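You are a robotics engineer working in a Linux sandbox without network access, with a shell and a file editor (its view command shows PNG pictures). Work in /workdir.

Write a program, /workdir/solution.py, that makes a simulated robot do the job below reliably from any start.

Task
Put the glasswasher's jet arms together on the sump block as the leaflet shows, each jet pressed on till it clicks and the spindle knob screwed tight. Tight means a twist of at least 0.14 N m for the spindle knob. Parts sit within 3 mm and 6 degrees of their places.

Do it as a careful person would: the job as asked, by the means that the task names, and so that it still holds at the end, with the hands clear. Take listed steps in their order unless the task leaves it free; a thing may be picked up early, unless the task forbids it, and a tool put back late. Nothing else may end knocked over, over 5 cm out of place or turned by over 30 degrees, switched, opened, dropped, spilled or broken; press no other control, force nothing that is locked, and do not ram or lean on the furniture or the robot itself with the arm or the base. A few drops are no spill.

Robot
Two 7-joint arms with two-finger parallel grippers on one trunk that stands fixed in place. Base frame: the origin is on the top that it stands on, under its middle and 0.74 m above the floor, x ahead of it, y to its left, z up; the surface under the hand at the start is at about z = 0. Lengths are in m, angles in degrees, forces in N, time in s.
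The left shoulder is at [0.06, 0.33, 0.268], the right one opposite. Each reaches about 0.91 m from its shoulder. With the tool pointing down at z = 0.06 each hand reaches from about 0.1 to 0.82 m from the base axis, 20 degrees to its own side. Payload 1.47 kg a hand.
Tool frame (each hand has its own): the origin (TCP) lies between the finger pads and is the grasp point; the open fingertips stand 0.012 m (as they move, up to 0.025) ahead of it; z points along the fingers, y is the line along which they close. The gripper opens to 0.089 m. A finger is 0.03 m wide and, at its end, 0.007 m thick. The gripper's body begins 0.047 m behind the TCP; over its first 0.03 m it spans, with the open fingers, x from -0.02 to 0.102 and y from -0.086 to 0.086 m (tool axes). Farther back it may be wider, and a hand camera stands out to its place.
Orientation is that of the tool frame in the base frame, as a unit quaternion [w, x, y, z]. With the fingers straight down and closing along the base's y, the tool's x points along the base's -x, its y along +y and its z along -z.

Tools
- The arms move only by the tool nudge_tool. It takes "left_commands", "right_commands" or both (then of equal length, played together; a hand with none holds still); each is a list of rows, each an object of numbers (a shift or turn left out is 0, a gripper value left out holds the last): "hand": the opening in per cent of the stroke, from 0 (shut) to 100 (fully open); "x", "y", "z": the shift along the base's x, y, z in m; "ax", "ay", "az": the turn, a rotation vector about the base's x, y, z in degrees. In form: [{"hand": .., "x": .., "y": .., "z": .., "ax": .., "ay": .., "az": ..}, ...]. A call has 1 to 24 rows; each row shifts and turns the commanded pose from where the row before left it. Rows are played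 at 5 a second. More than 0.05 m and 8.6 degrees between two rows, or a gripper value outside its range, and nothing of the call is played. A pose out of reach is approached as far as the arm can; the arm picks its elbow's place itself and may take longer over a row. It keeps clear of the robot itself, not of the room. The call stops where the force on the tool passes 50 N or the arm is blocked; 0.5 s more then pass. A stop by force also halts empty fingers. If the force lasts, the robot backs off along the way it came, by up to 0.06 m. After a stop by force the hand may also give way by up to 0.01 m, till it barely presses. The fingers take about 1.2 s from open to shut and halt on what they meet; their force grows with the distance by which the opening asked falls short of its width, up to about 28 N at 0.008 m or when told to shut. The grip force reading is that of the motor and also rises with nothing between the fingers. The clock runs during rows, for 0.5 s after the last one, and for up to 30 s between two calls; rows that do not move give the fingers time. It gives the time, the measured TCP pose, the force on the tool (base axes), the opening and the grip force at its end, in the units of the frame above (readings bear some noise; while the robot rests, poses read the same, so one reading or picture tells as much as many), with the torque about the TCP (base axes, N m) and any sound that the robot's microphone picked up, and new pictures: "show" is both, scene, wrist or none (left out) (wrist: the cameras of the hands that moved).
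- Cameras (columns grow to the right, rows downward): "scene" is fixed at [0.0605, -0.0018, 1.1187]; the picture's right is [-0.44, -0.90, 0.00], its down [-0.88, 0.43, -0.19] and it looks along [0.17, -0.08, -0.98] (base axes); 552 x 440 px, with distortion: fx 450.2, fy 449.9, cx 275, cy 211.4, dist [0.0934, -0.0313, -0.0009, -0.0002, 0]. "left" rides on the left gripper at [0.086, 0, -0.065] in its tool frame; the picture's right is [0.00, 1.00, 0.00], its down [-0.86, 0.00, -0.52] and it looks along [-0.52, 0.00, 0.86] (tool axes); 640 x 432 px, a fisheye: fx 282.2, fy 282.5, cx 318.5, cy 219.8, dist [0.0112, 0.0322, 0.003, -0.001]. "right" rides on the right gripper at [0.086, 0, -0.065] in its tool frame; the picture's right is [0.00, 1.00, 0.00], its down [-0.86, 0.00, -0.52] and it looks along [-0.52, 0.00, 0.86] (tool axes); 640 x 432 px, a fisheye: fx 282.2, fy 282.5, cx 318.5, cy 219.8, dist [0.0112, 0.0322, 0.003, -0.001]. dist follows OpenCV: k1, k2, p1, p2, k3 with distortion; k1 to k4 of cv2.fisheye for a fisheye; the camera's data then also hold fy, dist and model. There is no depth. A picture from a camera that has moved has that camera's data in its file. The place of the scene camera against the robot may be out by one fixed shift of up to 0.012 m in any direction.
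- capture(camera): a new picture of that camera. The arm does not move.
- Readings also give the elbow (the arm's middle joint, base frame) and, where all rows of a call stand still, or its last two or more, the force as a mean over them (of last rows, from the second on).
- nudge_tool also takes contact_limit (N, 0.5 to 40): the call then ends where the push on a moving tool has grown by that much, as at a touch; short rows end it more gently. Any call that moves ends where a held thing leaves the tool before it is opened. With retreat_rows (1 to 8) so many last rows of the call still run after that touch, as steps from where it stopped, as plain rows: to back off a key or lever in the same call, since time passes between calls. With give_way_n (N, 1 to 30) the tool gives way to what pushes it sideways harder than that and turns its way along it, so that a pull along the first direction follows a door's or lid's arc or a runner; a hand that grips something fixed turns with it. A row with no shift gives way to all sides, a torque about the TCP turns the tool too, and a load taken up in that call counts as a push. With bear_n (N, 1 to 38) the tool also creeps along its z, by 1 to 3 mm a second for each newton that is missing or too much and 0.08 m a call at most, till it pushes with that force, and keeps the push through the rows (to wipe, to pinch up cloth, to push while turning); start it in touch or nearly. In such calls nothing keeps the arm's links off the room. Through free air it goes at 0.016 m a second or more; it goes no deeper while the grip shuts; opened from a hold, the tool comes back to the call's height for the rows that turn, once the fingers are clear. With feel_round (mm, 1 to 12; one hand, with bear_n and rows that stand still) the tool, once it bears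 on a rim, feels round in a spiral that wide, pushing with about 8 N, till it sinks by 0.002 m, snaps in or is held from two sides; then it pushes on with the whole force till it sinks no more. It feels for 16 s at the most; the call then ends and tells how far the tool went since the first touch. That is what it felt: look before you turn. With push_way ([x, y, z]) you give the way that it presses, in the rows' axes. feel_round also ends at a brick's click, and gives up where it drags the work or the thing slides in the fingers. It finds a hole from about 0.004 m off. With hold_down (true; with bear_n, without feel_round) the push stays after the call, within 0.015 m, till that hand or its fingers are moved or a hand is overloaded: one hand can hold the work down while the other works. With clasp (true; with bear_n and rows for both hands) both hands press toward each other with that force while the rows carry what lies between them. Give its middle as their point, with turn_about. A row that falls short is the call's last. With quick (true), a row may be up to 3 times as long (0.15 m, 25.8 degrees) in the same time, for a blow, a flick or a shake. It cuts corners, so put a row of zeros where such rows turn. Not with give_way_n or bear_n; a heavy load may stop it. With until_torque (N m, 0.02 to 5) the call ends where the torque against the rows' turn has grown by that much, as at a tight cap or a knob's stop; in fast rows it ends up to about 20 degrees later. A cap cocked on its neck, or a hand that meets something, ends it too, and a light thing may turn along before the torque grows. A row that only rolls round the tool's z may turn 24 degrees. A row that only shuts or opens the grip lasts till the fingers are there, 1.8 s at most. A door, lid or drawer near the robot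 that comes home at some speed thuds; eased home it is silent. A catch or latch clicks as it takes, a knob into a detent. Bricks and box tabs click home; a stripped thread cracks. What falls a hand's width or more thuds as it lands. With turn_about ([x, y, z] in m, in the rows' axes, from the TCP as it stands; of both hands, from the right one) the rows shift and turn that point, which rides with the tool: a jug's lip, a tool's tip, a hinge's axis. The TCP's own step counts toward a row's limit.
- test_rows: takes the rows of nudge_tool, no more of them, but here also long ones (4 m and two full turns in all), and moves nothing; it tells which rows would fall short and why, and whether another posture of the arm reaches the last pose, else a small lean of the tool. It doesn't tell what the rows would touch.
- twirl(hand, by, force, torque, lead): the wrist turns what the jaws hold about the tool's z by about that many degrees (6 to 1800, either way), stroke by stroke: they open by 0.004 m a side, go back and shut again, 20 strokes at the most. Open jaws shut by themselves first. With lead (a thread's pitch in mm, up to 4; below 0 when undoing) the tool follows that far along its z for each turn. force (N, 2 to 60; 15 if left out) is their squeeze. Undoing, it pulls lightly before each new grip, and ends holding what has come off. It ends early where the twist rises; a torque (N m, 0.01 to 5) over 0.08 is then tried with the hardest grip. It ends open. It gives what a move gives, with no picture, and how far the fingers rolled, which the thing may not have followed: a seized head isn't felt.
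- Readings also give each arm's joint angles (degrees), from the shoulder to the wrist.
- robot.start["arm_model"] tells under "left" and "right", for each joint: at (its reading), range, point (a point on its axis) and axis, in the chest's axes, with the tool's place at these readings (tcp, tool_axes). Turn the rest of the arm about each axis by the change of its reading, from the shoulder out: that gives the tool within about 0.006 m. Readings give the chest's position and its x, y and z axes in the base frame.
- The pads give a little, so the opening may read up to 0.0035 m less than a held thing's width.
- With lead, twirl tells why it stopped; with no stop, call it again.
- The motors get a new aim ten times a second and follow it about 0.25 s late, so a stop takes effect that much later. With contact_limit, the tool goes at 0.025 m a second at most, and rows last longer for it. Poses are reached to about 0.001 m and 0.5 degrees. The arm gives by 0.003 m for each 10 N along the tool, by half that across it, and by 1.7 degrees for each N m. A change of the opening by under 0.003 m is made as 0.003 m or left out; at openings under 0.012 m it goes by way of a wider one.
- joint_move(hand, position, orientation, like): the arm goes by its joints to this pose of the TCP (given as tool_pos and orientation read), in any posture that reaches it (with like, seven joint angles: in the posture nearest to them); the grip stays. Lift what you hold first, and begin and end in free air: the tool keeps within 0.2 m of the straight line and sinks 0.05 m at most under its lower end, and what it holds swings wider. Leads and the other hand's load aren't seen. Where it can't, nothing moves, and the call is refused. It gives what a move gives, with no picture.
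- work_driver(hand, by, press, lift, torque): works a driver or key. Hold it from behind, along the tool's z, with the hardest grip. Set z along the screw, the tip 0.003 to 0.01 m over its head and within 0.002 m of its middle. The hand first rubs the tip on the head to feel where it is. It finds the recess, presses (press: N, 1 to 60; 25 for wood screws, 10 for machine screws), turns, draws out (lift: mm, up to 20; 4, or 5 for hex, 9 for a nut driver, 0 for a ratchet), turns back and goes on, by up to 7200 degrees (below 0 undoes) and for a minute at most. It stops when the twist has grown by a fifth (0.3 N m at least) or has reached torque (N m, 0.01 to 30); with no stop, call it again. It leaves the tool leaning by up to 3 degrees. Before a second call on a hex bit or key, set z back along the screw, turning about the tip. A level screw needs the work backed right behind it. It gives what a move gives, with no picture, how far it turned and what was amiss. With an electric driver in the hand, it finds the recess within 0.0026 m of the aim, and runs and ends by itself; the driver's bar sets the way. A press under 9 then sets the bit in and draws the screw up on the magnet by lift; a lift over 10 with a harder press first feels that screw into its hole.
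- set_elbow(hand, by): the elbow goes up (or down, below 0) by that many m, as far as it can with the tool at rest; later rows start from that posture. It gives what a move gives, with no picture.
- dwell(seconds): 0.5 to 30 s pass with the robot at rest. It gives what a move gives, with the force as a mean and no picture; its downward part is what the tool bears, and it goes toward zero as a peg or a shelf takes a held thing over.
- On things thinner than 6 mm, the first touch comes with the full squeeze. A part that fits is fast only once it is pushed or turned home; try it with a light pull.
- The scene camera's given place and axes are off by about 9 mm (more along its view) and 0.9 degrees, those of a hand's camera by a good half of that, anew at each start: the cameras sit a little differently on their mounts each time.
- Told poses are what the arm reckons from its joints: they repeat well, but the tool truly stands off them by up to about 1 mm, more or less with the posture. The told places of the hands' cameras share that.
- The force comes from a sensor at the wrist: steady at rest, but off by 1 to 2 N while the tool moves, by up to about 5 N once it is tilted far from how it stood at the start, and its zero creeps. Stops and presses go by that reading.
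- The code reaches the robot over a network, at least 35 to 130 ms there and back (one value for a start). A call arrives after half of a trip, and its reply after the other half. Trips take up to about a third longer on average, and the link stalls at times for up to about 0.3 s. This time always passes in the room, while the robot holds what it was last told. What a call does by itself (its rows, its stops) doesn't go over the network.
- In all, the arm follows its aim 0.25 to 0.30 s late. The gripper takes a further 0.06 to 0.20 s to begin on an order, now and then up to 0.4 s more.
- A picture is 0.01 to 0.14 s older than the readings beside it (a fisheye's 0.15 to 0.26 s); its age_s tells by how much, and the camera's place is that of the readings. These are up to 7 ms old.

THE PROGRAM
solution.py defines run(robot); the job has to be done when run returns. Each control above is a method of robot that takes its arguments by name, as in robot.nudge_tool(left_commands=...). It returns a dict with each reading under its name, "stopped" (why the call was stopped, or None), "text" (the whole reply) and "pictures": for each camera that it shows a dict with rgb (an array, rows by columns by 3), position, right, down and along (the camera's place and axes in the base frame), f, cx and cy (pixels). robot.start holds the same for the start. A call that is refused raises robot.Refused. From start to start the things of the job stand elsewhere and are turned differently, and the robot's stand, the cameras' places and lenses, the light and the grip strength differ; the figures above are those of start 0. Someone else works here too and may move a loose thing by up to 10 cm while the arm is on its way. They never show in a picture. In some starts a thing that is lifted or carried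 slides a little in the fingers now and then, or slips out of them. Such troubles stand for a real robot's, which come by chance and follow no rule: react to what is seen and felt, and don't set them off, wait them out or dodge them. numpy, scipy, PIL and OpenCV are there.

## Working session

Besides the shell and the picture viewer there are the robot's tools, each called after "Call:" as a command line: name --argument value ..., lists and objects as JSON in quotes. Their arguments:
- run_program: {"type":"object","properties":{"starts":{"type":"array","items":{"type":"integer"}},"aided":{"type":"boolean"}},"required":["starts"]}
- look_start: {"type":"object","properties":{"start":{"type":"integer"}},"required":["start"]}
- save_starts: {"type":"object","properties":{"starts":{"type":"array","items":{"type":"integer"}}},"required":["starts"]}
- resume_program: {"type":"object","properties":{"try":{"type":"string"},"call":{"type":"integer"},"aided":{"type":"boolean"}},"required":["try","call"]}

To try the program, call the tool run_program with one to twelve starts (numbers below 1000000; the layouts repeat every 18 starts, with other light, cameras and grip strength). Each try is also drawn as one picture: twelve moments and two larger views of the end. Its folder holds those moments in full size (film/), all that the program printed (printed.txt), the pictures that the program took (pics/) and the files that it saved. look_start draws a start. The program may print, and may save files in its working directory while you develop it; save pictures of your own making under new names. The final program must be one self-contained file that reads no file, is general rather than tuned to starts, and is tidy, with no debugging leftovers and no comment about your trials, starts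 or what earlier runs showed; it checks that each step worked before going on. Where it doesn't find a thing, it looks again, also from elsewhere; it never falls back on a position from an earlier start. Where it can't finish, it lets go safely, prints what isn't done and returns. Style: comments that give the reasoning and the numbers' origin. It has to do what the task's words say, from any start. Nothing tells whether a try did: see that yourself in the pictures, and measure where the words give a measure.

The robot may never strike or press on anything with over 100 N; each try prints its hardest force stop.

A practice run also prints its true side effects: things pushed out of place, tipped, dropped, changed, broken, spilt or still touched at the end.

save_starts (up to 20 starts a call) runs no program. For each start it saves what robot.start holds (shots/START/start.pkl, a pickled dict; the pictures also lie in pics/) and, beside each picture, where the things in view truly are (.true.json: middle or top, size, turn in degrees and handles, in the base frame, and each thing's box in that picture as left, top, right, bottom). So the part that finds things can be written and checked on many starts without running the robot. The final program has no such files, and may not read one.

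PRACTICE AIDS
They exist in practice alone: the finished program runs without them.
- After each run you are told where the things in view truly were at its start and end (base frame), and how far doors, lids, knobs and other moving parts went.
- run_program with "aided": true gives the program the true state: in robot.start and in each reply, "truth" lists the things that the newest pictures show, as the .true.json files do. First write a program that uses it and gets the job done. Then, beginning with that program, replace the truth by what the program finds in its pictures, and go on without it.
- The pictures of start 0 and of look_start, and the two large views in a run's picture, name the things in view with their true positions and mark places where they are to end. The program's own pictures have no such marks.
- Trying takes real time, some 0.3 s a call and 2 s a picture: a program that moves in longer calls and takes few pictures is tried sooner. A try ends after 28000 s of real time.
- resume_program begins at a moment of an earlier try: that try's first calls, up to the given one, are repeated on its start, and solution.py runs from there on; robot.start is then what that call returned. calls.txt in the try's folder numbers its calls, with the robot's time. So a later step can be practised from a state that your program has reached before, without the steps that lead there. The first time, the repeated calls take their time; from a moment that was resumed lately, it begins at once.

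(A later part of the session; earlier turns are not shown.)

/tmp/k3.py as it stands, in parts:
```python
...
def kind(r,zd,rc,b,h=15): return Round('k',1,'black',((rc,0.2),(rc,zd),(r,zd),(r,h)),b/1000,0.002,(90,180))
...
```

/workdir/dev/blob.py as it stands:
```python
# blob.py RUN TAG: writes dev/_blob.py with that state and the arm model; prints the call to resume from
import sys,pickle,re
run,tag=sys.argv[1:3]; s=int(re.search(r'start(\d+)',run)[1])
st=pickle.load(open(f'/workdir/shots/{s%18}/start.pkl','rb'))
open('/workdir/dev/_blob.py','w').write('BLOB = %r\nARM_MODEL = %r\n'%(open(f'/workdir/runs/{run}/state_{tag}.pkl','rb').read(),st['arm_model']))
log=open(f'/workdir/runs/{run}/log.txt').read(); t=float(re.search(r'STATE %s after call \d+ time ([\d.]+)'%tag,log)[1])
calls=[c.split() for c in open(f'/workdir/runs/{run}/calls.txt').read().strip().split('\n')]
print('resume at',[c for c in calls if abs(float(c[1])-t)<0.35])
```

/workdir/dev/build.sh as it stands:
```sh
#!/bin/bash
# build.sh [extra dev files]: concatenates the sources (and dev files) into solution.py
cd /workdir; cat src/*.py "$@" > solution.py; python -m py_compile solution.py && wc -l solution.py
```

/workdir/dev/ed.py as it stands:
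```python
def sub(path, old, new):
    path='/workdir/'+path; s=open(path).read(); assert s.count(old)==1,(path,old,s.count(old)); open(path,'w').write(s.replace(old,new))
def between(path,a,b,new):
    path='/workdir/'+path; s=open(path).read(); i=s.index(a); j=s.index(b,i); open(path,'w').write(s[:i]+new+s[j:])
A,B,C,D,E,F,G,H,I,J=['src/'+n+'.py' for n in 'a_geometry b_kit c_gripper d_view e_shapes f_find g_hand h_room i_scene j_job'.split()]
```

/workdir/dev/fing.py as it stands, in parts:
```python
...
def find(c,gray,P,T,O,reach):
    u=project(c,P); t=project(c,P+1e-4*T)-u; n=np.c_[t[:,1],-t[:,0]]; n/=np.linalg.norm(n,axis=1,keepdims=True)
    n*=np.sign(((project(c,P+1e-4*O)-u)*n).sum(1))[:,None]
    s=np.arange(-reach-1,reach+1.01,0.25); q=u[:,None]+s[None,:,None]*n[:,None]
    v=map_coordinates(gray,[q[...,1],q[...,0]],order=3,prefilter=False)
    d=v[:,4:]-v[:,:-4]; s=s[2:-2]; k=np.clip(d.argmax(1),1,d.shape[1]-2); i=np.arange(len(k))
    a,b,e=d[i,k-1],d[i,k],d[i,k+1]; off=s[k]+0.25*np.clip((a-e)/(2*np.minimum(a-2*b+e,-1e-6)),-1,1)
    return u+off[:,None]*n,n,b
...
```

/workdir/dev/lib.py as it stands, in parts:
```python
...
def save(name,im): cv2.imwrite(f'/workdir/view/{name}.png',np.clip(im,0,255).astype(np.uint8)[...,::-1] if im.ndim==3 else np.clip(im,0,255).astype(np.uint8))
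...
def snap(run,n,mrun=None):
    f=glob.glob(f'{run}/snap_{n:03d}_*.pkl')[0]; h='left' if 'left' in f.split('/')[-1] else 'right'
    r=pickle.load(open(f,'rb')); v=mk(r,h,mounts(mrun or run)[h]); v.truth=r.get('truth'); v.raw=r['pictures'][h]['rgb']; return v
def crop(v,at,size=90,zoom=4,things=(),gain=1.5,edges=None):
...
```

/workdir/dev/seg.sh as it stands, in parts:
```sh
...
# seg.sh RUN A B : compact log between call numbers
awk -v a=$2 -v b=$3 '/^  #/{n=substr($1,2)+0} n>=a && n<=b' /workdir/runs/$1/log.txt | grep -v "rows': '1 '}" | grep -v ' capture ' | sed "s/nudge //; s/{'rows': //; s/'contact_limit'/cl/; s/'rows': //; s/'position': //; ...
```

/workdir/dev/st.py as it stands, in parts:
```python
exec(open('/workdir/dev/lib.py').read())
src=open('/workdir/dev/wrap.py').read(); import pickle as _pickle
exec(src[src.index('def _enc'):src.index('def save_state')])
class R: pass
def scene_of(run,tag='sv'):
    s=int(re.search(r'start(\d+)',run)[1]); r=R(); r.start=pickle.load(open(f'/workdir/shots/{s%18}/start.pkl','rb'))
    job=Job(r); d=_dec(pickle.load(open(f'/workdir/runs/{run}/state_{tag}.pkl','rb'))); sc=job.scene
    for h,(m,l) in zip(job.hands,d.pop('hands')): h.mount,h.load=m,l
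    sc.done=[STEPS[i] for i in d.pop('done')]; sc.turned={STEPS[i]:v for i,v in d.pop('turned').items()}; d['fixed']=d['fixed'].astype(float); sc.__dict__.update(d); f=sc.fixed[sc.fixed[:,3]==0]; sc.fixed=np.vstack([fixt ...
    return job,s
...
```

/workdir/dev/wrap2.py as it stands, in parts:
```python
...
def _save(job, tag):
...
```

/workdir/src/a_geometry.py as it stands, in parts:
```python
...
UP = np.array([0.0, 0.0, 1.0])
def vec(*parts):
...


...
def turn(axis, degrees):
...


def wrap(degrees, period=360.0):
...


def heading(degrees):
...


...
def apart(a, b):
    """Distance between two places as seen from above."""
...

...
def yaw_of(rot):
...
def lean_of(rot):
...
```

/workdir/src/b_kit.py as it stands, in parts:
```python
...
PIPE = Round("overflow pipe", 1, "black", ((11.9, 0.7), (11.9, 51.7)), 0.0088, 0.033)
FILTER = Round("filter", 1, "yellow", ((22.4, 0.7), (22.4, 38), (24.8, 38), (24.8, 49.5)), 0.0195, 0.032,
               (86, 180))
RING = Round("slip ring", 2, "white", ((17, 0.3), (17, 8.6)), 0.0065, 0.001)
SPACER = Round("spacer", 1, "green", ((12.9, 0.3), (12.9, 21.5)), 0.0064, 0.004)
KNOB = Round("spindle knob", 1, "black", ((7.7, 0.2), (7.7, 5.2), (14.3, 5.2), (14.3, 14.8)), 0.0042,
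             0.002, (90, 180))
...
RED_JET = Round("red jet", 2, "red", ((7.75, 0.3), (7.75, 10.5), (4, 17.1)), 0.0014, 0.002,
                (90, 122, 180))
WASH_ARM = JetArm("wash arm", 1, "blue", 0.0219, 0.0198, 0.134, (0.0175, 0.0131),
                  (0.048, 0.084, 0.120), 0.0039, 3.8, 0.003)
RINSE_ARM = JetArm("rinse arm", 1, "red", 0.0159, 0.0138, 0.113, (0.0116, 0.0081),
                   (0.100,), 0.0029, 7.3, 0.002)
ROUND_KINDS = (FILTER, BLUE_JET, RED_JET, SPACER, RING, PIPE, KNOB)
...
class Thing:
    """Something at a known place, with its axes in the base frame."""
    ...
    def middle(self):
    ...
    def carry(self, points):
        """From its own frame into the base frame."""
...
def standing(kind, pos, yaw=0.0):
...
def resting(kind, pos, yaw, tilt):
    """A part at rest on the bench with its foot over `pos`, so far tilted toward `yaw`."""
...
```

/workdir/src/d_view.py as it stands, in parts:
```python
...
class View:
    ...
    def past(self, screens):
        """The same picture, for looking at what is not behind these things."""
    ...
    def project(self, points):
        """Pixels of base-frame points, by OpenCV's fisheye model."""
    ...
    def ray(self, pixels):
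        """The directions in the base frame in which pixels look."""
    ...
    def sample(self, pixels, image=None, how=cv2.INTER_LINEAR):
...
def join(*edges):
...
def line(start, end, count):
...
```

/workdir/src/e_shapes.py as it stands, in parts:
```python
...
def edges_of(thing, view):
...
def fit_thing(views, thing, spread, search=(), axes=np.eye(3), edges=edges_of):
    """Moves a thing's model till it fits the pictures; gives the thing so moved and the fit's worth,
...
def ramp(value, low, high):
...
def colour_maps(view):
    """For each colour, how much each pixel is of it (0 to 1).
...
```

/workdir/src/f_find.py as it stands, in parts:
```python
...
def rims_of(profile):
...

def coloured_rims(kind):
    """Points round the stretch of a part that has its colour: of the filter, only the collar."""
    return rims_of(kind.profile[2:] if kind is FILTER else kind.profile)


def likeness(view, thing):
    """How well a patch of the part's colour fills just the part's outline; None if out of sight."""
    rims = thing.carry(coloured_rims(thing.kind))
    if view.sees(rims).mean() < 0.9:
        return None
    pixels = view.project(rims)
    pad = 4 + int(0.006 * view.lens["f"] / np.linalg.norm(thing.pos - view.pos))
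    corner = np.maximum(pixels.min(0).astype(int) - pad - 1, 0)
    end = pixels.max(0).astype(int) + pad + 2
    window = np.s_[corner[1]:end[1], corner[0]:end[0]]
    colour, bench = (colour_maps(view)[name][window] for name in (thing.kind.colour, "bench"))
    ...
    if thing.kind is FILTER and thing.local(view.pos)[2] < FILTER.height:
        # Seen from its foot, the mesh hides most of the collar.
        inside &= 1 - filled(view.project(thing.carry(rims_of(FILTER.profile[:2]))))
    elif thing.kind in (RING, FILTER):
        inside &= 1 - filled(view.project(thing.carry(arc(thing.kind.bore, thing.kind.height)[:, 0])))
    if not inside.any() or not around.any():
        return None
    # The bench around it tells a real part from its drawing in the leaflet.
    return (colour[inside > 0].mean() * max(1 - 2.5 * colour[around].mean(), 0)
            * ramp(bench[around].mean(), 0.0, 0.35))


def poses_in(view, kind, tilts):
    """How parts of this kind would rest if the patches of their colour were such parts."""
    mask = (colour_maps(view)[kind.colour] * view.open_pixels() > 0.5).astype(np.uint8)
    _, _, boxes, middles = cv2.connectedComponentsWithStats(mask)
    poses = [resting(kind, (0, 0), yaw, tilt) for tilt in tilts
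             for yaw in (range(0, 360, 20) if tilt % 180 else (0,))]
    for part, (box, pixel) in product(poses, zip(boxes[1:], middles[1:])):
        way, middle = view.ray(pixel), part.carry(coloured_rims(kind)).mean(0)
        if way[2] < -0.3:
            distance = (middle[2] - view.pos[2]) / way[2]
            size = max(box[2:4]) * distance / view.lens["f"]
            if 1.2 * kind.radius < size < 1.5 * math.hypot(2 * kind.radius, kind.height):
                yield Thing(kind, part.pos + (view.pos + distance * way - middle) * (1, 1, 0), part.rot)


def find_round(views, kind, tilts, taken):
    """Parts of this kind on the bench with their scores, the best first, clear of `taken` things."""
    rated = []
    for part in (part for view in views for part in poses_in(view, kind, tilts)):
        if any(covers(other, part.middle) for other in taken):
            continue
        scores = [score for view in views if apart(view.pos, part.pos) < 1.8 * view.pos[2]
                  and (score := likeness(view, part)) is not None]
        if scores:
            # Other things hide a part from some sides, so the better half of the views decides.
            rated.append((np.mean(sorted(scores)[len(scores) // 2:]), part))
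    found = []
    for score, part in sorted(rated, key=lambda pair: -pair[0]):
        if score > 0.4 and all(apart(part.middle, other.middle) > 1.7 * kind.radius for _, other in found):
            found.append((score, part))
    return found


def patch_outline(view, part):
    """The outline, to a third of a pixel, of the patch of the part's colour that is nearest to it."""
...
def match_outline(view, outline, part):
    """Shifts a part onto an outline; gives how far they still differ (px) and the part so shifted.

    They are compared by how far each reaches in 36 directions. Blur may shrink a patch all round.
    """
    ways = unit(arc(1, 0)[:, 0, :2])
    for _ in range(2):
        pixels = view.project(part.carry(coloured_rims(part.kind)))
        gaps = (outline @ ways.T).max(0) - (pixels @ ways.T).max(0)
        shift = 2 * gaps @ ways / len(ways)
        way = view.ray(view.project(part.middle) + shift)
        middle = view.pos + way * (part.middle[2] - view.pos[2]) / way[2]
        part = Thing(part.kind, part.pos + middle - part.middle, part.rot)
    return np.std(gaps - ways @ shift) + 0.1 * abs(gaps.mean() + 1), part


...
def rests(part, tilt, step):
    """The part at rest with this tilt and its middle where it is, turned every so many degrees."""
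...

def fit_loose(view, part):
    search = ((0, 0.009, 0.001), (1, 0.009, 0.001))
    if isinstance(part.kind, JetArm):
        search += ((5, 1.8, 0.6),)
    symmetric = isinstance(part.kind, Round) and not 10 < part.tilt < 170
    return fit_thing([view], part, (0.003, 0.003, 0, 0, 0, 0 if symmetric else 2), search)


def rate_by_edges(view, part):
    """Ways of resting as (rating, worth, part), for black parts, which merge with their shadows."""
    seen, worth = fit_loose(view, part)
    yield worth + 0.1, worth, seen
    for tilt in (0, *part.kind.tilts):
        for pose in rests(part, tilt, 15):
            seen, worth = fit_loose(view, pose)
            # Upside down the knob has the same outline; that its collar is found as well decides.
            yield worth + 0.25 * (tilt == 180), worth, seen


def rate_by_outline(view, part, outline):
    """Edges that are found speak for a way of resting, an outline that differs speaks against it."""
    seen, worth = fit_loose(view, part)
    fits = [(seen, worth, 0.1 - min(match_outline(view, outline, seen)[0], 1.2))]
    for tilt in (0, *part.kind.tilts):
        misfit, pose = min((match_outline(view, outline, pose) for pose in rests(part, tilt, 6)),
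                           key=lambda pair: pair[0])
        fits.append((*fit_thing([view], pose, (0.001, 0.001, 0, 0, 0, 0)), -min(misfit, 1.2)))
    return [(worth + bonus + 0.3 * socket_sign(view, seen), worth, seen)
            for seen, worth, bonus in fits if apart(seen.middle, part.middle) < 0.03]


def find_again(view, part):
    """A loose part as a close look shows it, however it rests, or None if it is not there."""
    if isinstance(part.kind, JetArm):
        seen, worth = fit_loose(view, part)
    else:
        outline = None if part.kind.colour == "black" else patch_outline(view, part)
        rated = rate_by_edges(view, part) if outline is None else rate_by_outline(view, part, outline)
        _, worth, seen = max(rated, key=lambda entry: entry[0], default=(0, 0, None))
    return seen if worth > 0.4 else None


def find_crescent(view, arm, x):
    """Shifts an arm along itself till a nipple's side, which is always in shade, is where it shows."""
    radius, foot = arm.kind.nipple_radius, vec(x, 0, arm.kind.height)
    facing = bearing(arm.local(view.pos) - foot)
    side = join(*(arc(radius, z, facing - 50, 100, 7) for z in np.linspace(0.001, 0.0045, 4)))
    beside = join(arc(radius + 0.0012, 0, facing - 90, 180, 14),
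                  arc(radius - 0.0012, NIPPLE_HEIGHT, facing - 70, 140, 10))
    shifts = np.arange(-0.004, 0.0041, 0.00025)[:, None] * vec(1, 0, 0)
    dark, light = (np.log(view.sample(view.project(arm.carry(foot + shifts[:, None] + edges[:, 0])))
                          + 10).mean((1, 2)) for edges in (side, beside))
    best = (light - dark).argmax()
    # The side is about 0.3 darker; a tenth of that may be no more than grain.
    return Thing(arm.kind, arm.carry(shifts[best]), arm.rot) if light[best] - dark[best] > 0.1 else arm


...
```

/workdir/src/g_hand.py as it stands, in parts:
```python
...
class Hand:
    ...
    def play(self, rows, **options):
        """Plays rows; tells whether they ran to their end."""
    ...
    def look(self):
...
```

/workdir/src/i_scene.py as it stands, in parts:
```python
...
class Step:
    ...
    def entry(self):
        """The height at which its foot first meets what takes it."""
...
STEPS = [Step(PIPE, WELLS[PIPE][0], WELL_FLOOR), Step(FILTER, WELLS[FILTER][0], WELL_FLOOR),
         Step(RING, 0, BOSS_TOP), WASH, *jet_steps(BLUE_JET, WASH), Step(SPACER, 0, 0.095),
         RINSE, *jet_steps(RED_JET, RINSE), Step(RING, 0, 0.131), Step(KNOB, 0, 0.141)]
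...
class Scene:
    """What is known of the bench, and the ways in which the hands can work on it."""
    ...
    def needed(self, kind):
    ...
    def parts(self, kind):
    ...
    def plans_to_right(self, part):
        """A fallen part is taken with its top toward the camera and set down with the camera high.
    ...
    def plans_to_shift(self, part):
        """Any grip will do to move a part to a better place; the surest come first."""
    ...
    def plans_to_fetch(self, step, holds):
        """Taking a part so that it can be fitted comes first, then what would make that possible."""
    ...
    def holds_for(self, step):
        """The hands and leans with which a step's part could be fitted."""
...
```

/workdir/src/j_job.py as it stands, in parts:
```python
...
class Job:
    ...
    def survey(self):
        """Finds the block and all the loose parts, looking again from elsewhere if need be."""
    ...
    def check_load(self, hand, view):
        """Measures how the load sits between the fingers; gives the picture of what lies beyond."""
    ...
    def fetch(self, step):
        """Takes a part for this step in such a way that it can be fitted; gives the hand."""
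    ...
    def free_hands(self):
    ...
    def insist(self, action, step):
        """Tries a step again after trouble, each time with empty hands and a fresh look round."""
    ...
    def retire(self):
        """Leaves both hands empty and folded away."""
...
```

```bash
cd /workdir && cat > /tmp/e3.py <<'E'
exec(open('/workdir/dev/ed.py').read())
sub(F,"""    return (colour[inside > 0].mean() * max(1 - 2.5 * colour[around].mean(), 0)
            * ramp(bench[around].mean(), 0.0, 0.35))
""","""    score = (colour[inside > 0].mean() * max(1 - 2.5 * colour[around].mean(), 0)
             * ramp(bench[around].mean(), 0.0, 0.35))
    if thing.kind is FILTER and 45 < thing.tilt < 135:
        # Its collar alone hardly tells which way it lies, but its grey mesh does.
        mesh = view.project(thing.carry(line(0.015 * UP, 0.03 * UP, 8)[:, 0]))
        score *= 0.3 + view.sample(mesh, colour_maps(view)["grey"]).mean()
    return score
""")
sub(F,'''outline = None if part.kind.colour == "black" else patch_outline(view, part)''','''# Black parts merge with their shadows, and a fallen filter may hide its own collar.
        vague = part.kind.colour == "black" or (part.kind is FILTER and part.fallen)
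        outline = None if vague else patch_outline(view, part)''')
sub(F,'''"""Ways of resting as (rating, worth, part), for black parts, which merge with their shadows."""''','''"""Ways of resting as (rating, worth, part), by how much of their edges is found."""''')
sub(F,"yield worth + 0.25 * (tilt == 180), worth, seen","yield worth + 0.25 * (tilt == 180 and part.kind is KNOB), worth, seen")
E
python /tmp/e3.py; cat > dev/t_c9c.py <<'E'
exec(open('/workdir/dev/st.py').read())
job,s=scene_of('032_start105'); sc=job.scene; run='runs/032_start105'
ns=sorted(int(re.search(r'snap_(\d+)',f)[1]) for f in glob.glob(run+'/snap_*'))
for a,b in ((83,117),(122,192),(197,268)):
    views=[snap(run,n).past([sc.block]) for n in ns if a<=n<=b]
    print(len(views),[(round(sco,2),p.middle.round(3),round(p.yaw),round(p.tilt)) for sco,p in find_round(views,FILTER,FILTER.tilts,[sc.block])])
sc.done=STEPS[:1]; sc.loose=[p for p in sc.loose if p.kind not in (FILTER,PIPE)]
p=find_round(views,FILTER,FILTER.tilts,[sc.block])[0][1]; sc.loose.append(p)
t=time.time()
for part,ways,landing in sc.plans_to_fetch(STEPS[1],sc.holds_for(STEPS[1])):
    w=next(iter(ways),None)
    if w: print(w.hand.side,w.pos.round(3),round(yaw_of(w.rot)),round(lean_of(w.rot)),round(w.opening,3),landing,time.time()-t); break
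# jets that have rolled up against things
job,s=scene_of('032_start95','12'); sc=job.scene; sc.loose=[]; L,Rr=job.hands
def first(p):
    sc.loose=[p]; t=time.time()
    for part,ways,landing in chain(sc.plans_to_right(p),sc.plans_to_shift(p)):
        w=next(iter(ways),None)
        if w: return '%s%d/%d(%.0fs)'%(w.hand.side[0].upper(),round(lean_of(w.rot)),round(wrap(yaw_of(w.rot)-p.yaw,180)),time.time()-t)
    return '-(%.0fs)'%(time.time()-t)
def lying(kind,mid,yaw):
    p=resting(kind,mid,yaw,90); p.pos=p.pos+(vec(mid[:2],0)-p.middle)*(1,1,0); return p
for r in (0.078,0.085,0.092,0.1,0.115):
    print('rbase',r,[first(lying(RED_JET,Rr.arm.shoulder+r*heading(a),a+90)) for a in (-90,-30,30,80,110)],flush=True)
print('mast',[first(lying(RED_JET,0.058*heading(a),a+90)) for a in (-90,-45,0,45,90)])
b=sc.block
print('block',[first(lying(RED_JET,b.carry(vec(x,y,0)),b.yaw+t)) for x,y,t in ((0.05,0.069,0),(-0.05,-0.069,0),(0.12,0.03,90),(-0.12,-0.03,90))])
l=sc.leaflet
print('leaflet',[first(lying(RED_JET,l.carry(vec(-0.009,y,0)),l.yaw+90)) for y in (-0.18,0,0.18)])
E
python dev/t_c9c.py
```

```text
9 [(np.float32(0.61), array([0.075, 0.036, 0.024]), -140, 86)]
17 [(np.float32(0.62), array([0.077, 0.034, 0.024]), -140, 86)]
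17 [(np.float32(0.64), array([0.075, 0.032, 0.024]), -160, 86)]
left [0.083 0.035 0.027] -160 8 0.055 8 0.40894126892089844
rbase 0.078 ['-(1s)', '-(1s)', '-(2s)', '-(1s)', '-(1s)']
rbase 0.085 ['-(1s)', 'R33/-90(1s)', 'L28/-90(0s)', 'R33/-90(1s)', '-(1s)']
rbase 0.092 ['-(1s)', 'R33/-90(0s)', 'L28/-90(0s)', 'R33/-90(0s)', 'R33/-70(1s)']
rbase 0.1 ['-(1s)', 'R28/-90(0s)', 'L22/-90(0s)', 'R28/-90(0s)', 'R28/-70(1s)']
rbase 0.115 ['R22/-90(1s)', 'R28/-90(0s)', 'R33/20(1s)', 'R28/-90(0s)', 'L-55/20(0s)']
mast ['-(1s)', 'R28/-90(0s)', 'L22/-90(0s)', 'R28/-90(0s)', '-(1s)']
block ['-(2s)', '-(2s)', '-(2s)', '-(2s)']
leaflet ['L15/-70(2s)', 'R0/90(1s)', 'L0/90(1s)']
```

```bash
cd /workdir && python dev/blob.py 032_start105 0; cat > dev/x13.py <<'E'


def run(robot):
    job = Job(robot); job.survey()
    step = next(s for s in STEPS if s not in job.scene.done)
    print('RESULT', job.insist(job.fit, step)); job.retire()
E
dev/build.sh dev/_blob.py dev/x13.py dev/wrap.py dev/wrap2.py; sed -n 78,80p runs/032_start105/calls.txt
```

```text
resume at [['64', '95.5', 's', 'nudge_tool']]
2232 solution.py
78 117.5 s nudge_tool
79 120.5 s joint_move
80 122.6 s joint_move
```

Call:
resume_program --try "032_start105" --call 79 --aided true

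```text
start 105: the program ran to its end; ended at 829 s after 457 calls; force stops 0; side effects: none; picture: runs/034_start105/film.png
truly, at the start (base frame, m): filter middle [0.131, -0.135, 0.025], turned -115.0 degrees; overflow pipe middle [0.323, -0.37, 0.026], turned -48.0 degrees; slip ring middle [0.306, 0.042, 0.005], turned 174.0 degrees; slip ring middle [0.292, 0.121, 0.005], turned 78.0 degrees; wash arm middle [0.441, 0.308, 0.014], turned -71.0 degrees; spacer middle [0.171, -0.288, 0.011], turned 92.0 degrees; rinse arm middle [0.148, 0.085, 0.011], turned -76.0 degrees; blue jet middle [0.253, 0.192, 0.009], turned -42.0 degrees; blue jet middle [0.247, 0.015, 0.009], turned -69.0 degrees; blue jet middle [0.309, -0.023, 0.009], turned 144.0 degrees; blue jet middle [0.359, 0.058, 0.009], turned 96.0 degrees; blue jet middle [0.411, 0.092, 0.009], turned -23.0 degrees; blue jet middle [0.158, -0.207, 0.009], turned 20.0 degrees; red jet middle [0.373, -0.203, 0.009], turned -102.0 degrees; red jet middle [0.215, -0.344, 0.009], turned 63.0 degrees; spindle knob middle [0.293, -0.532, 0.008], turned -102.0 degrees
truly, at the end (base frame, m): filter middle [0.511, -0.539, 0.025], turned -17.0 degrees; overflow pipe middle [0.276, -0.1, 0.034], turned -105.0 degrees; slip ring middle [0.306, 0.042, 0.005], turned 174.0 degrees; slip ring middle [0.292, 0.121, 0.005], turned 78.0 degrees; wash arm middle [0.441, 0.308, 0.014], turned -71.0 degrees; spacer middle [0.171, -0.288, 0.011], turned 92.0 degrees; rinse arm middle [0.147, 0.085, 0.011], turned -76.0 degrees; blue jet middle [0.253, 0.192, 0.009], turned -42.0 degrees; blue jet middle [0.247, 0.015, 0.009], turned -69.0 degrees; blue jet middle [0.309, -0.023, 0.009],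 turned 144.0 degrees; blue jet middle [0.359, 0.058, 0.009], turned 96.0 degrees; blue jet middle [0.411, 0.092, 0.009], turned -23.0 degrees; blue jet middle [0.158, -0.207, 0.009], turned 20.0 degrees; red jet middle [0.373, -0.203, 0.009], turned -102.0 degrees; red jet middle [0.215, -0.344, 0.009], turned 63.0 degrees; spindle knob middle [0.293, -0.532, 0.008], turned -102.0 degrees
```

```bash
cd /workdir && grep -v "^  #\|^FIT\|TEXT" runs/034*/log.txt | sed 's/SURVEY.*filter/SURVEY filter/' | cut -c1-200; grep "^FIT rate_by_edges" runs/034*/log.txt | sort -k16 -t' ' | awk '{print $NF, $0}' | sort -rn | head -4 | cut -c1-150
```

```text
mount left [ 1.843 -3.208 -2.873  0.635  0.234 -0.084]
mount right [-4.403 -3.421  7.496 -0.75   0.056  0.438]
SURVEY filter [96 51] -140 MISSING []
STEP 1 filter 0.068
PICK filter left [0.096 0.051 0.022] tilt 86 yaw -140 lean 8
PICK filter right [0.058 0.014 0.022] tilt 86 yaw -134 lean 15
SETDOWN filter -60
LEFT AT [ 0.511 -0.54   0.   ] 0
PICK filter right [ 0.511 -0.54   0.   ] tilt 0 yaw -200 lean -0
Trouble: the filter is not where it was.
SURVEY filter']
STEP 1 filter 0.068
Trouble: no filter is to be seen.
SURVEY filter']
STEP 1 filter 0.068
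Trouble: no filter is to be seen.
SURVEY filter']
STEP 1 filter 0.068
Trouble: no filter is to be seen.
SURVEY filter']
STEP 1 filter 0.068
Trouble: no filter is to be seen.
SURVEY filter']
STEP 1 filter 0.068
Trouble: no filter is to be seen.
RESULT False
cpu 91
```

```bash
cd /workdir && grep -n "PICK\|SETDOWN" runs/034*/log.txt; awk '/^PICK/{n++} n>=1 && n<=3' runs/034*/log.txt | grep -v "rows': '1 '}" | awk '!/^FIT rate_by|^FIT fit_loose/ || $NF>0.45 || /rate_by_outline/' | head -64 | sed "s/nudge //; s/{'rows': //; s/ T\[[^]]*\]//; s/, / /g" | cut -c1-170
```

```text
48:PICK filter left [0.096 0.051 0.022] tilt 86 yaw -140 lean 8
86:PICK filter right [0.058 0.014 0.022] tilt 86 yaw -134 lean 15
121:SETDOWN filter -60
131:PICK filter right [ 0.511 -0.54   0.   ] tilt 0 yaw -200 lean -0
PICK filter left [0.096 0.051 0.022] tilt 86 yaw -140 lean 8
  #44 l '5 x-20.8 y-17.5 z-193.4'} -> [90.3 46.4 96.5] F[0.0 0.3 0.1] w55.7 g0 t188  
  #46 capture left
FIT fit_loose filter d[-8.4 -1.2  0. ] r[ 0.9  0.  -0.1] at [47.1 21.2 22.3] yaw 29.1 worth 0.47 
FIT fit_loose filter d[-1.3 -3.7  0. ] r[-1.3  0.   0.1] at [58.1 13.6 22.3] yaw 46.3 worth 0.51 
FIT fit_loose filter d[ 7.1 -6.1  0. ] r[ 0.1  0.  -0. ] at [77.6  4.8 22.3] yaw 74.9 worth 0.46 
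  #47 l '5 x+20.8 y+17.5 z+193.4'} -> [111.2 63.6 290.4] F[-0.6 0.3 0.3] w55.7 g0 t192  
  #48 joint l {'position': [0.31 0.228 0.31]} -> [310.6 227.8 309.4] F[-0.3 0.1 0.0] w55.7 g0 t194  
  #49 joint l {'position': [0.281 0.485 0.33]} -> [281.2 485.1 330.4] F[-0.1 0.0 -0.1] w55.7 g0 t196  
  #50 joint r {'position': [0.369 -0.42 0.333]} -> [369.1 -420.6 332.6] F[-0.3 0.1 -0.5] w88.8 g0 t199  
  #51 joint r {'position': [0.381 -0.131 0.32]} -> [380.1 -131.1 320.1] F[0.0 0.2 0.1] w88.8 g0 t201  
  #52 joint r {'position': [0.137 0.096 0.29]} -> [135.1 95.5 289.8] F[0.0 0.4 -0.1] w88.8 g0 t203  
  #53 r '1  hand=69'} -> [136.6 95.8 289.8] F[-0.3 0.0 -0.4] w62.1 g0 t205  
PICK filter right [0.058 0.014 0.022] tilt 86 yaw -134 lean 15
  #55 r '5 x-35.5 y-37.2 z-192'} -> [100.6 59.0 98.4] F[-0.5 0.0 -0.2] w62.1 g0 t207  
  #57 capture right
FIT fit_loose filter d[2.1 8.2 0. ] r[-5.2  0.   0.4] at [101.1  46.   22.3] yaw -159.8 worth 0.49 
FIT fit_loose filter d[3.1 5.7 0. ] r[ 1.4  0.  -0.1] at [99.6 49.5 22.3] yaw -151.4 worth 0.50 
  #59 r '1 x-1.8 y-2.5 z-14.7 az-0.3'} -> [99.0 56.6 83.4] F[-0.2 0.3 -0.1] w62.1 g0 t210  
  #60 r {'contact_limit': 5 'rows': '2 x-10.3 y-10.7 z-55.3'} -> [89.2 45.2 28.4] F[-0.3 0.0 0.1] w62.1 g0 t213  
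  #61 r '1  hand=0'} -> [89.7 46.3 28.6] F[1.2 1.9 2.6] w46.0 g27 t215  
  #62 r '7 x+48.7 y+50.5 z+262'} -> [137.9 95.5 289.5] F[-0.2 -0.2 -0.6] w46.0 g27 t218  
SETDOWN filter -60
  #63 joint r {'position': [0.48 -0.429 0.29]} -> [480.5 -429.4 290.2] F[-0.1 0.3 -0.5] w45.5 g26 t221  
  #65 r '7 x+28 y-104.3 z-216'} -> [508.6 -533.4 74.0] F[0.1 0.3 -0.4] w45.5 g25 t223  
  #66 r '1 x+3.2 y-12.1 z-7'} -> [511.8 -545.4 67.0] F[-0.2 0.2 -0.1] w45.5 g25 t224  
  #67 r {'contact_limit': 3 'rows': '11 z-20'} -> [512.1 -545.1 53.7] F[-0.3 0.5 0.5] w45.5 g25 t226 row 10: TOUCH 
  #68 r '1  hand=63'} -> [511.4 -546.0 53.6] F[-0.4 0.3 -0.1] w56.4 g0 t228  
  #69 r '7 x-30.6 y+114.1 z+236.3'} -> [480.1 -431.7 290.3] F[0.0 0.0 -0.5] w56.4 g0 t230  
LEFT AT [ 0.511 -0.54   0.   ] 0
  #70 joint r {'position': [0.511 -0.54 0.29]} -> [510.1 -539.4 289.9] F[-0.3 0.2 -0.1] w56.4 g0 t233  
  #71 r '1  hand=69'} -> [510.1 -539.4 289.9] F[-0.3 0.2 0.0] w61.2 g0 t235  
PICK filter right [ 0.511 -0.54   0.   ] tilt 0 yaw -200 lean -0
  #73 r '5 z-197'} -> [510.4 -540.1 92.8] F[-0.1 0.3 -0.3] w61.2 g0 t236  
  #75 capture right
FIT rate_by_outline filter d[-0.3  0.2  0. ] r[0. 0. 0.] at [ 538.9 -547.9   -0. ] yaw -75.0 worth 0.15 
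FIT rate_by_outline filter d[ 0.3 -0.1  0. ] r[0. 0. 0.] at [ 574.6 -559.7   22.3] yaw -198.0 worth 0.16 
FIT rate_by_outline filter d[-0.3  0.1  0. ] r[0. 0. 0.] at [ 520.8 -542.2   49.5] yaw -75.0 worth 0.30 
Trouble: the filter is not where it was.
  #76 r '5 z+197'} -> [510.1 -538.7 290.0] F[0.1 0.1 -0.6] w61.2 g0 t239  
  #77 joint r {'position': [0.174 -0.575 0.33]} -> [174.0 -574.3 330.2] F[0.0 0.1 -0.3] w61.2 g0 t242  
  #78 joint l {'position': [0.35 0.25 0.28]} -> [349.6 250.2 279.7] F[-0.3 0.2 -0.1] w55.7 g0 t244  
  #79 l '1  hand=100'} -> [350.3 250.2 279.8] F[0.0 0.2 0.1] w88.3 g0 t246  
  #81 capture left
  #82 joint l {'position': [0.45 0.1 0.28]} -> [449.6 99.3 279.8] F[-0.2 0.4 0.0] w88.3 g0 t249  
  #83 l '1  hand=100'} -> [449.4 99.8 279.8] F[0.0 0.2 -0.3] w88.3 g0 t250  
  #85 capture left
  #86 joint l {'position': [0.42 0.22 0.28]} -> [419.9 220.2 280.2] F[0.0 0.2 -0.2] w88.3 g0 t255  
  #87 l '1  hand=100'} -> [420.0 220.3 280.1] F[-0.2 0.3 -0.2] w88.3 g0 t256  
  #89 capture left
  #90 joint l {'position': [0.3 0.05 0.28]} -> [300.1 50.5 279.9] F[-0.2 0.3 -0.2] w88.3 g0 t259  
  #91 l '1  hand=100'} -> [300.0 50.5 279.9] F[0.0 0.3 -0.3] w88.3 g0 t261  
  #93 capture left
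  #94 joint l {'position': [0.33 0.05 0.28]} -> [329.7 50.3 280.1] F[0.0 0.1 0.1] w88.3 g0 t265  
  #95 l '1  hand=100'} -> [329.7 50.4 280.0] F[0.0 0.0 -0.1] w88.3 g0 t266  
  #97 capture left
  #98 joint l {'position': [0.389 0.298 0.311]} -> [388.1 299.0 310.9] F[0.0 0.1 0.1] w88.3 g0 t269  
  #99 joint l {'position': [0.281 0.485 0.33]} -> [280.8 484.9 330.1] F[-0.1 0.1 0.1] w88.3 g0 t271  
  #100 joint r {'position': [0.33 -0.45 0.28]} -> [330.0 -449.2 279.8] F[0.1 -0.1 0.0] w61.2 g0 t274  
  #101 r '1  hand=100'} -> [329.9 -449.6 279.9] F[-0.1 0.0 -0.1] w88.8 g0 t276  
  #103 capture right
  #104 joint r {'position': [0.33 -0.3 0.28]} -> [329.9 -299.5 279.9] F[0.2 0.0 -0.2] w88.8 g0 t282  
  #105 r '1  hand=100'} -> [330.0 -299.6 280.0] F[0.1 -0.1 -0.1] w88.8 g0 t283  
  #107 capture right
```

```bash
cd /workdir && cat > /tmp/e4.py <<'E'
exec(open('/workdir/dev/ed.py').read())
between(F,"def coloured_rims(kind):","def likeness",'''def coloured_rims(view, part):
    """Points round the stretch of a part that has its colour: of the filter, what shows of its collar."""
    if part.kind is not FILTER:
        return part.carry(rims_of(part.kind.profile))
    edges = edges_of(part, view)[:, 0]
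    return part.carry(edges[np.hypot(edges[:, 0], edges[:, 1]) > FILTER.radius - 0.001])


''')
sub(F,"rims = thing.carry(coloured_rims(thing.kind))","rims = coloured_rims(view, thing)")
between(F,"        way, middle = view.ray(pixel)","def find_round",'''        way = view.ray(pixel)
        distance = (kind.height / 2 - view.pos[2]) / min(way[2], -0.3)
        size = max(box[2:4]) * distance / view.lens["f"]
        if way[2] < -0.3 and 1.2 * kind.radius < size < 1.6 * math.hypot(2 * kind.radius, kind.height):
            yield shifted_to(view, pixel, shifted_to(view, pixel, part))


''')
sub(F,"def poses_in(view, kind, tilts):",'''def shifted_to(view, pixel, part, middle=None):
    """The part so shifted on the bench that a point of it, or else its colour, lies behind a pixel."""
    way, middle = view.ray(pixel), coloured_rims(view, part).mean(0) if middle is None else middle
    return Thing(part.kind, part.pos + view.pos + way * (middle[2] - view.pos[2]) / way[2] - middle, part.rot)


def poses_in(view, kind, tilts):''')
sub(F,"""        pixels = view.project(part.carry(coloured_rims(part.kind)))
""","""        pixels = view.project(coloured_rims(view, part))
""")
sub(F,"""        way = view.ray(view.project(part.middle) + shift)
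        middle = view.pos + way * (part.middle[2] - view.pos[2]) / way[2]
        part = Thing(part.kind, part.pos + middle - part.middle, part.rot)
""","""        part = shifted_to(view, view.project(part.middle) + shift, part, part.middle)
""")
sub(F,'''# Black parts merge with their shadows, and a fallen filter may hide its own collar.
        vague = part.kind.colour == "black" or (part.kind is FILTER and part.fallen)
        outline = None if vague else patch_outline(view, part)''','''# Black parts merge with their shadows.
        outline = None if part.kind.colour == "black" else patch_outline(view, part)''')
sub(F,"(tilt == 180 and part.kind is KNOB)","(tilt == 180)")
E
python /tmp/e4.py; cat > dev/t_c9d.py <<'E'
exec(open('/workdir/dev/st.py').read())
job,s=scene_of('032_start105'); sc=job.scene; run='runs/034_start105'
ns=sorted(int(re.search(r'snap_(\d+)',f)[1]) for f in glob.glob(run+'/snap_*'))
fmt=lambda p:(p.middle.round(3).tolist(),round(p.yaw),round(p.tilt))
for a,b in ((0,42),(80,118),(80,150)):
    views=[snap(run,n).past([sc.block]) for n in ns if a<=n<=b]; t=time.time()
    print(len(views),[(round(float(sco),2),fmt(p)) for sco,p in find_round(views,FILTER,FILTER.tilts,[sc.block])],time.time()-t)
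ims=[]
for n,p in ((46,resting(FILTER,(0.096,0.051),-140,86)),(57,resting(FILTER,(0.096,0.051),-140,86)),(57,resting(FILTER,(0.058,0.014),46,86)),(75,resting(FILTER,(0.511,-0.54),-75,0)),(75,resting(FILTER,(0.511,-0.54),-75,180))):
    v=snap(run,n); r=rate_by_outline(v,p,patch_outline(v,p)); print(n,[(round(float(a),2),round(float(b),2),fmt(c)) for a,b,c in r])
    ims.append(crop(v,p.middle,110,1.5 and 2,[max(r,key=lambda e:e[0])[2]] if r else []))
save('c9d',np.hstack([ims[0],ims[1],ims[3]]))
E
python dev/t_c9d.py
```

```text
9 [(0.55, ([0.076, 0.035, 0.024], -140, 86))] 1.0351002216339111
9 [(0.46, ([0.512, -0.533, 0.025], 0, 180))] 1.0617120265960693
16 [(0.42, ([0.512, -0.533, 0.025], 0, 180))] 2.3897809982299805
46 [(-0.7, 0.4, ([0.078, 0.035, 0.024], -139, 86)), (-0.82, 0.38, ([0.066, 0.035, 0.025], -140, 0)), (-0.77, 0.43, ([0.073, 0.036, 0.024], -156, 86))]
57 [(-0.79, 0.31, ([0.077, 0.035, 0.024], -139, 86)), (-0.88, 0.33, ([0.065, 0.038, 0.025], -140, 0)), (-0.88, 0.32, ([0.07, 0.036, 0.024], -150, 86))]
57 [(-0.66, 0.44, ([0.076, 0.033, 0.024], 45, 86)), (-0.82, 0.38, ([0.065, 0.038, 0.025], 46, 0)), (-0.85, 0.35, ([0.07, 0.036, 0.024], -150, 86))]
75 [(-0.75, 0.35, ([0.51, -0.54, 0.025], -75, 0)), (-1.09, 0.11, ([0.539, -0.548, 0.025], -75, 0)), (-0.88, 0.32, ([0.515, -0.539, 0.024], -24, 86)), (-0.8, 0.4, ([0.515, -0.54, 0.025], -75, 180))]
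75 [(-0.58, 0.52, ([0.512, -0.54, 0.025], -75, 180)), (-1.09, 0.11, ([0.539, -0.548, 0.025], -75, 0)), (-0.88, 0.32, ([0.515, -0.539, 0.024], -24, 86)), (-0.8, 0.4, ([0.515, -0.54, 0.025], -75, 180))]
```

View /workdir/view/c9d.png

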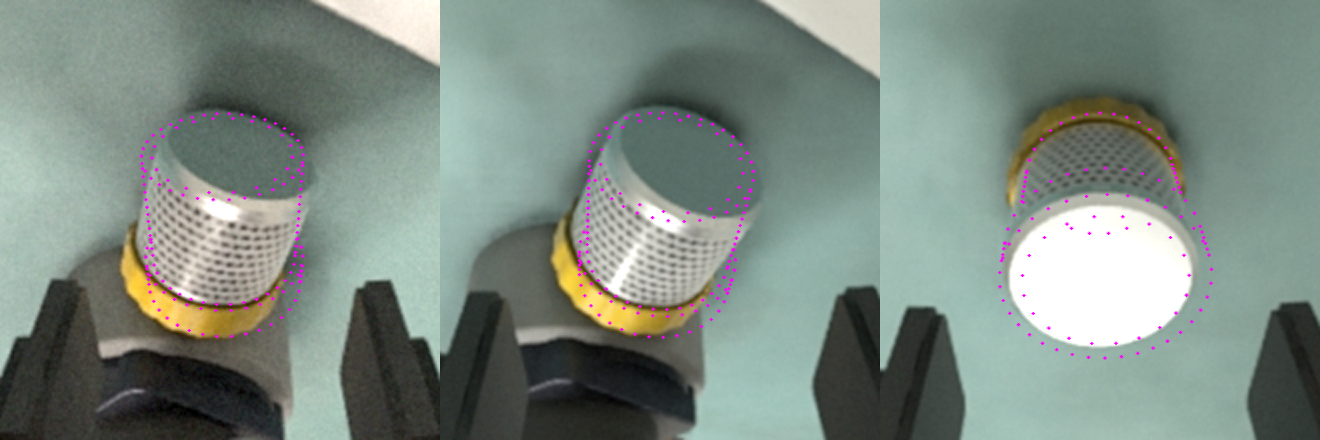

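```bash
cd /workdir && cat > /tmp/e5.py <<'E'
exec(open('/workdir/dev/ed.py').read())
between(F,"def fit_loose(view, part):","def rate_by_outline",'''def fit_loose(view, part):
    search, spin = ((0, 0.009, 0.001), (1, 0.009, 0.001)), 5 if 10 < part.tilt < 170 else 0
    if isinstance(part.kind, JetArm):
        search, spin = search + ((5, 1.8, 0.6),), 2
    return fit_thing([view], part, (0.003, 0.003, 0, 0, 0, spin), search)


def rate_by_edges(view, part):
    """Ways of resting as (rating, worth, part), by the share of their edges that is found."""
    for pose in [part] + [pose for tilt in (0, *part.kind.tilts) for pose in rests(part, tilt, 15)]:
        seen, worth = fit_loose(view, pose)
        # Turned end for end, the filter and the knob have much the same edges. The filter's collar
        # has to be yellow, though, and upside down the knob shows a collar that is hard to find.
        hint = (likeness(view, seen) or 0) if part.kind is FILTER else 0.25 * (seen.tilt > 170)
        yield worth + hint + 0.1 * (pose is part), worth, seen


''')
sub(F,'''# Black parts merge with their shadows.
        outline = None if part.kind.colour == "black" else patch_outline(view, part)''','''# Black parts merge with their shadows, and of the filter only the collar has a colour.
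        outline = None if part.kind in (PIPE, KNOB, FILTER) else patch_outline(view, part)''')
E
python /tmp/e5.py; cat > dev/t_c9d.py <<'E'
exec(open('/workdir/dev/st.py').read())
run='runs/034_start105'
fmt=lambda p:(p.middle.round(3).tolist(),round(p.yaw),round(p.tilt))
ims=[]
for n,p in ((46,resting(FILTER,(0.096,0.051),-140,86)),(57,resting(FILTER,(0.096,0.051),-140,86)),(57,resting(FILTER,(0.058,0.014),46,86)),(75,resting(FILTER,(0.511,-0.54),-75,0)),(75,resting(FILTER,(0.511,-0.54),-75,180))):
    t=time.time(); v=snap(run,n); r=sorted(rate_by_edges(v,p),key=lambda e:-e[0]); print(n,[(round(float(a),2),round(float(b),2),fmt(c)) for a,b,c in r[:3]],round(time.time()-t,1))
    ims.append(crop(v,p.middle,110,2,[r[0][2]]))
save('c9d',np.hstack([ims[0],ims[2],ims[3]]))
# regression on every pick of filter, pipe and knob
K={k.name:k for k in (FILTER,PIPE,KNOB)}
for run in sorted(glob.glob('runs/032*')):
    L=open(run+'/log.txt').read().split('\n'); out=[]
    for i,l in enumerate(L):
        m=re.match(r'PICK (filter|overflow pipe|spindle knob) \w+ \[(.*?)\] tilt 0',l)
        if m:
            n=next(int(x.split()[0][1:]) for x in L[i:] if ' capture ' in x); v=snap(run,n); p=standing(K[m[1]],np.array(m[2].split(),float))
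            r=sorted(rate_by_edges(v,p),key=lambda e:-e[0]); o=next(e for e in r if abs(e[2].tilt-r[0][2].tilt)>10)
            out.append('%s t%d %.2f/%.2f vs %.2f'%(m[1][:4],r[0][2].tilt,r[0][0],r[0][1],o[0]))
    print(run[-8:],' | '.join(out),flush=True)
E
python dev/t_c9d.py
```

```text
46 [(1.39, 0.53, ([0.078, 0.037, 0.024], -152, 86)), (1.33, 0.37, ([0.077, 0.035, 0.024], -164, 86)), (1.0, 0.33, ([0.077, 0.036, 0.024], -179, 86))] 1.6
57 [(1.28, 0.46, ([0.078, 0.037, 0.024], -159, 86)), (1.19, 0.45, ([0.078, 0.037, 0.024], -151, 86)), (0.88, 0.32, ([0.078, 0.036, 0.024], -139, 86))] 1.6
57 [(1.3, 0.48, ([0.078, 0.037, 0.024], -160, 86)), (1.25, 0.48, ([0.078, 0.038, 0.024], -150, 86)), (1.01, 0.22, ([0.076, 0.032, 0.024], -179, 86))] 1.5
75 [(1.14, 0.52, ([0.512, -0.54, 0.025], -75, 180)), (0.45, 0.35, ([0.51, -0.54, 0.025], -75, 0)), (0.41, 0.35, ([0.511, -0.539, 0.024], 0, 86))] 1.5
75 [(1.24, 0.52, ([0.512, -0.54, 0.025], -75, 180)), (1.14, 0.52, ([0.512, -0.54, 0.025], -75, 180)), (0.41, 0.35, ([0.511, -0.539, 0.024], 0, 86))] 1.5
start100 over t0 0.95/0.85 vs 0.36 | filt t0 1.65/0.64 vs 0.43 | spin t0 0.87/0.77 vs 0.48
start101 over t0 0.85/0.75 vs 0.46 | filt t0 1.50/0.57 vs 0.88 | spin t0 0.81/0.71 vs 0.54 | spin t0 0.83/0.73 vs 0.60
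start102 over t0 0.86/0.76 vs 0.36 | filt t86 0.28/0.28 vs 0.26 | filt t0 1.72/0.64 vs 0.68 | spin t0 0.95/0.85 vs 0.52 | spin t0 0.68/0.58 vs 0.51
start103 over t0 0.84/0.74 vs 0.38 | filt t0 1.60/0.61 vs 0.88 | spin t0 0.97/0.87 vs 0.51 | spin t0 0.87/0.77 vs 0.54
start105 over t0 0.94/0.84 vs 0.39 | filt t0 1.69/0.74 vs 0.67
start106 over t0 0.78/0.68 vs 0.34 | filt t0 1.76/0.70 vs 0.72 | spin t0 0.83/0.73 vs 0.48
_start93 over t0 0.78/0.68 vs 0.36 | filt t0 1.54/0.65 vs 0.57 | spin t0 0.70/0.60 vs 0.56
_start95 over t0 0.84/0.74 vs 0.35 | filt t86 0.18/0.18 vs 0.10 | filt t0 1.71/0.63 vs 0.80
_start98 over t0 0.81/0.71 vs 0.32 | filt t0 1.68/0.67 vs 0.66 | spin t0 0.77/0.67 vs 0.52
_start99 over t0 0.91/0.81 vs 0.47 | filt t0 1.68/0.62 vs 0.76 | spin t0 0.81/0.71 vs 0.52
```

View /workdir/view/c9d.png

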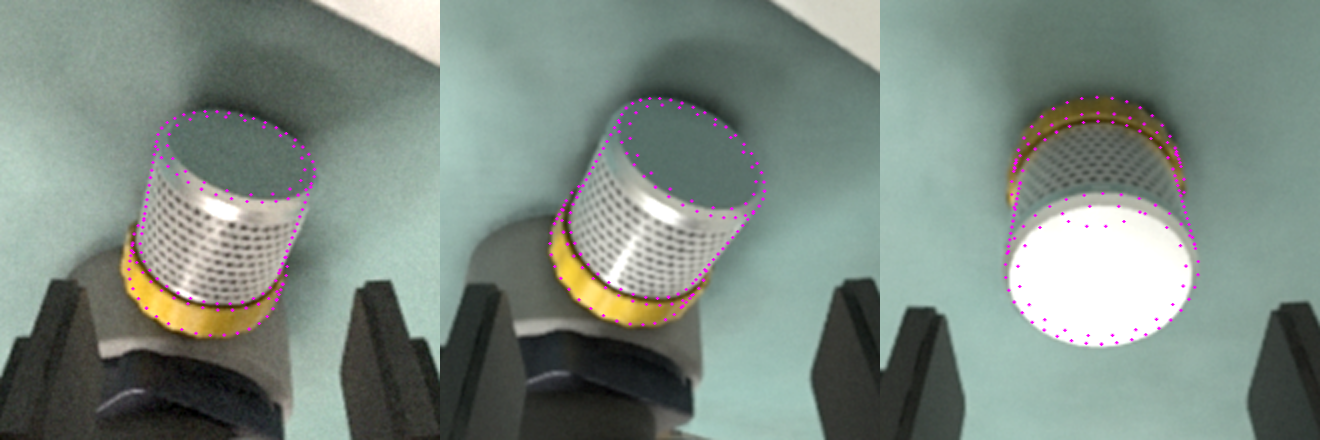

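```bash
cd /workdir && cat > /tmp/e6.py <<'E'
exec(open('/workdir/dev/ed.py').read())
sub(F,"if thing.kind is FILTER and 45 < thing.tilt < 135:","if thing.kind is FILTER and thing.fallen:")
between(F,"def find_again(view, part):","def find_crescent",'''def find_again(view, part):
    """A loose part as a close look shows it, however it rests, or None if it is not there."""
    if isinstance(part.kind, JetArm):
        seen, worth = fit_loose(view, part)
        return seen if worth > 0.4 else None
    # Black parts merge with their shadows, and of the filter only the collar has a colour.
    outline = None if part.kind in (PIPE, KNOB, FILTER) else patch_outline(view, part)
    rated = rate_by_edges(view, part) if outline is None else rate_by_outline(view, part, outline)
    rating, worth, seen = max(rated, key=lambda entry: entry[0], default=(0, 0, None))
    return seen if worth > 0.4 or rating > 1 else None


''')
E
python /tmp/e6.py; cat > dev/x12.py <<'E'


def run(robot):
    job = Job(robot); sc = job.scene; job.survey()
    rng = np.random.default_rng(int(abs(sc.block.pos[:2]).sum() * 1e6))
    def grab(step):
        hand = job.fetch(step); job.check_load(hand, hand.look())
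    kinds = [RED_JET, FILTER, PIPE, KNOB, SPACER, RING]; rng.shuffle(kinds)
    for n, kind in enumerate(kinds[:5]):
        step = next(s for s in STEPS if s.kind is kind); print('STEP', n, kind.name)
        if not job.insist(grab, step): print('Not done: first grab', kind.name); continue
        hand = next(h for h in job.hands if h.load); others = [p.pos for p in sc.parts(kind)]
        goal = vec(sc.block.pos[:2], 0.29); frac = rng.uniform(0.0, 0.6); start = hand.aim[0]
        to = start + (goal - start) * frac; rows = hand.rows((to, turn('z', rng.uniform(-15, 15)) @ hand.aim[1]), step=0.04)
        rows = [dict(r) for r in rows]; rows[max(len(rows) - 3, 0)]['hand'] = 100
        hand.load = None; hand.aim = to, hand.aim[1]
        hand.play(rows); hand.play([{}] * 10); hand.aim = hand.pos, hand.rot
        print('DROPPED', kind.name, 'at', to.round(3))
        real = Scene.parts
        Scene.parts = lambda self, k: [p for p in real(self, k) if k is not kind or all(apart(p.pos, o) > 0.008 for o in others)]
        need = Scene.needed; missing = Scene.missing
        Scene.missing = lambda self: [k for k in (WASH_ARM, RINSE_ARM) + ROUND_KINDS if len(real(self, k)) < self.needed(k)]
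        job.survey(); _save(job, 'drop%d' % n)
        print('TRUTH', [(t['centre'], t.get('yaw'), t.get('tilt')) for t in robot.truth or [] if t['name'] == kind.name])
        globals()['ATTEMPTS'] = 3
        ok = job.insist(grab, step); print('RESULT', kind.name, ok)
        Scene.parts = real
        if ok:
            hand = next(h for h in job.hands if h.load); hand.look()
            print('HELD', [(t['centre'], t.get('tilt')) for t in robot.truth or [] if t['name'] == kind.name and t['centre'][2] > 0.15])
        try: job.free_hands()
        except Trouble as t: print('Trouble:', t)
    job.retire()
E
dev/build.sh dev/x12.py dev/wrap.py dev/wrap2.py
```

```text
2260 solution.py
```

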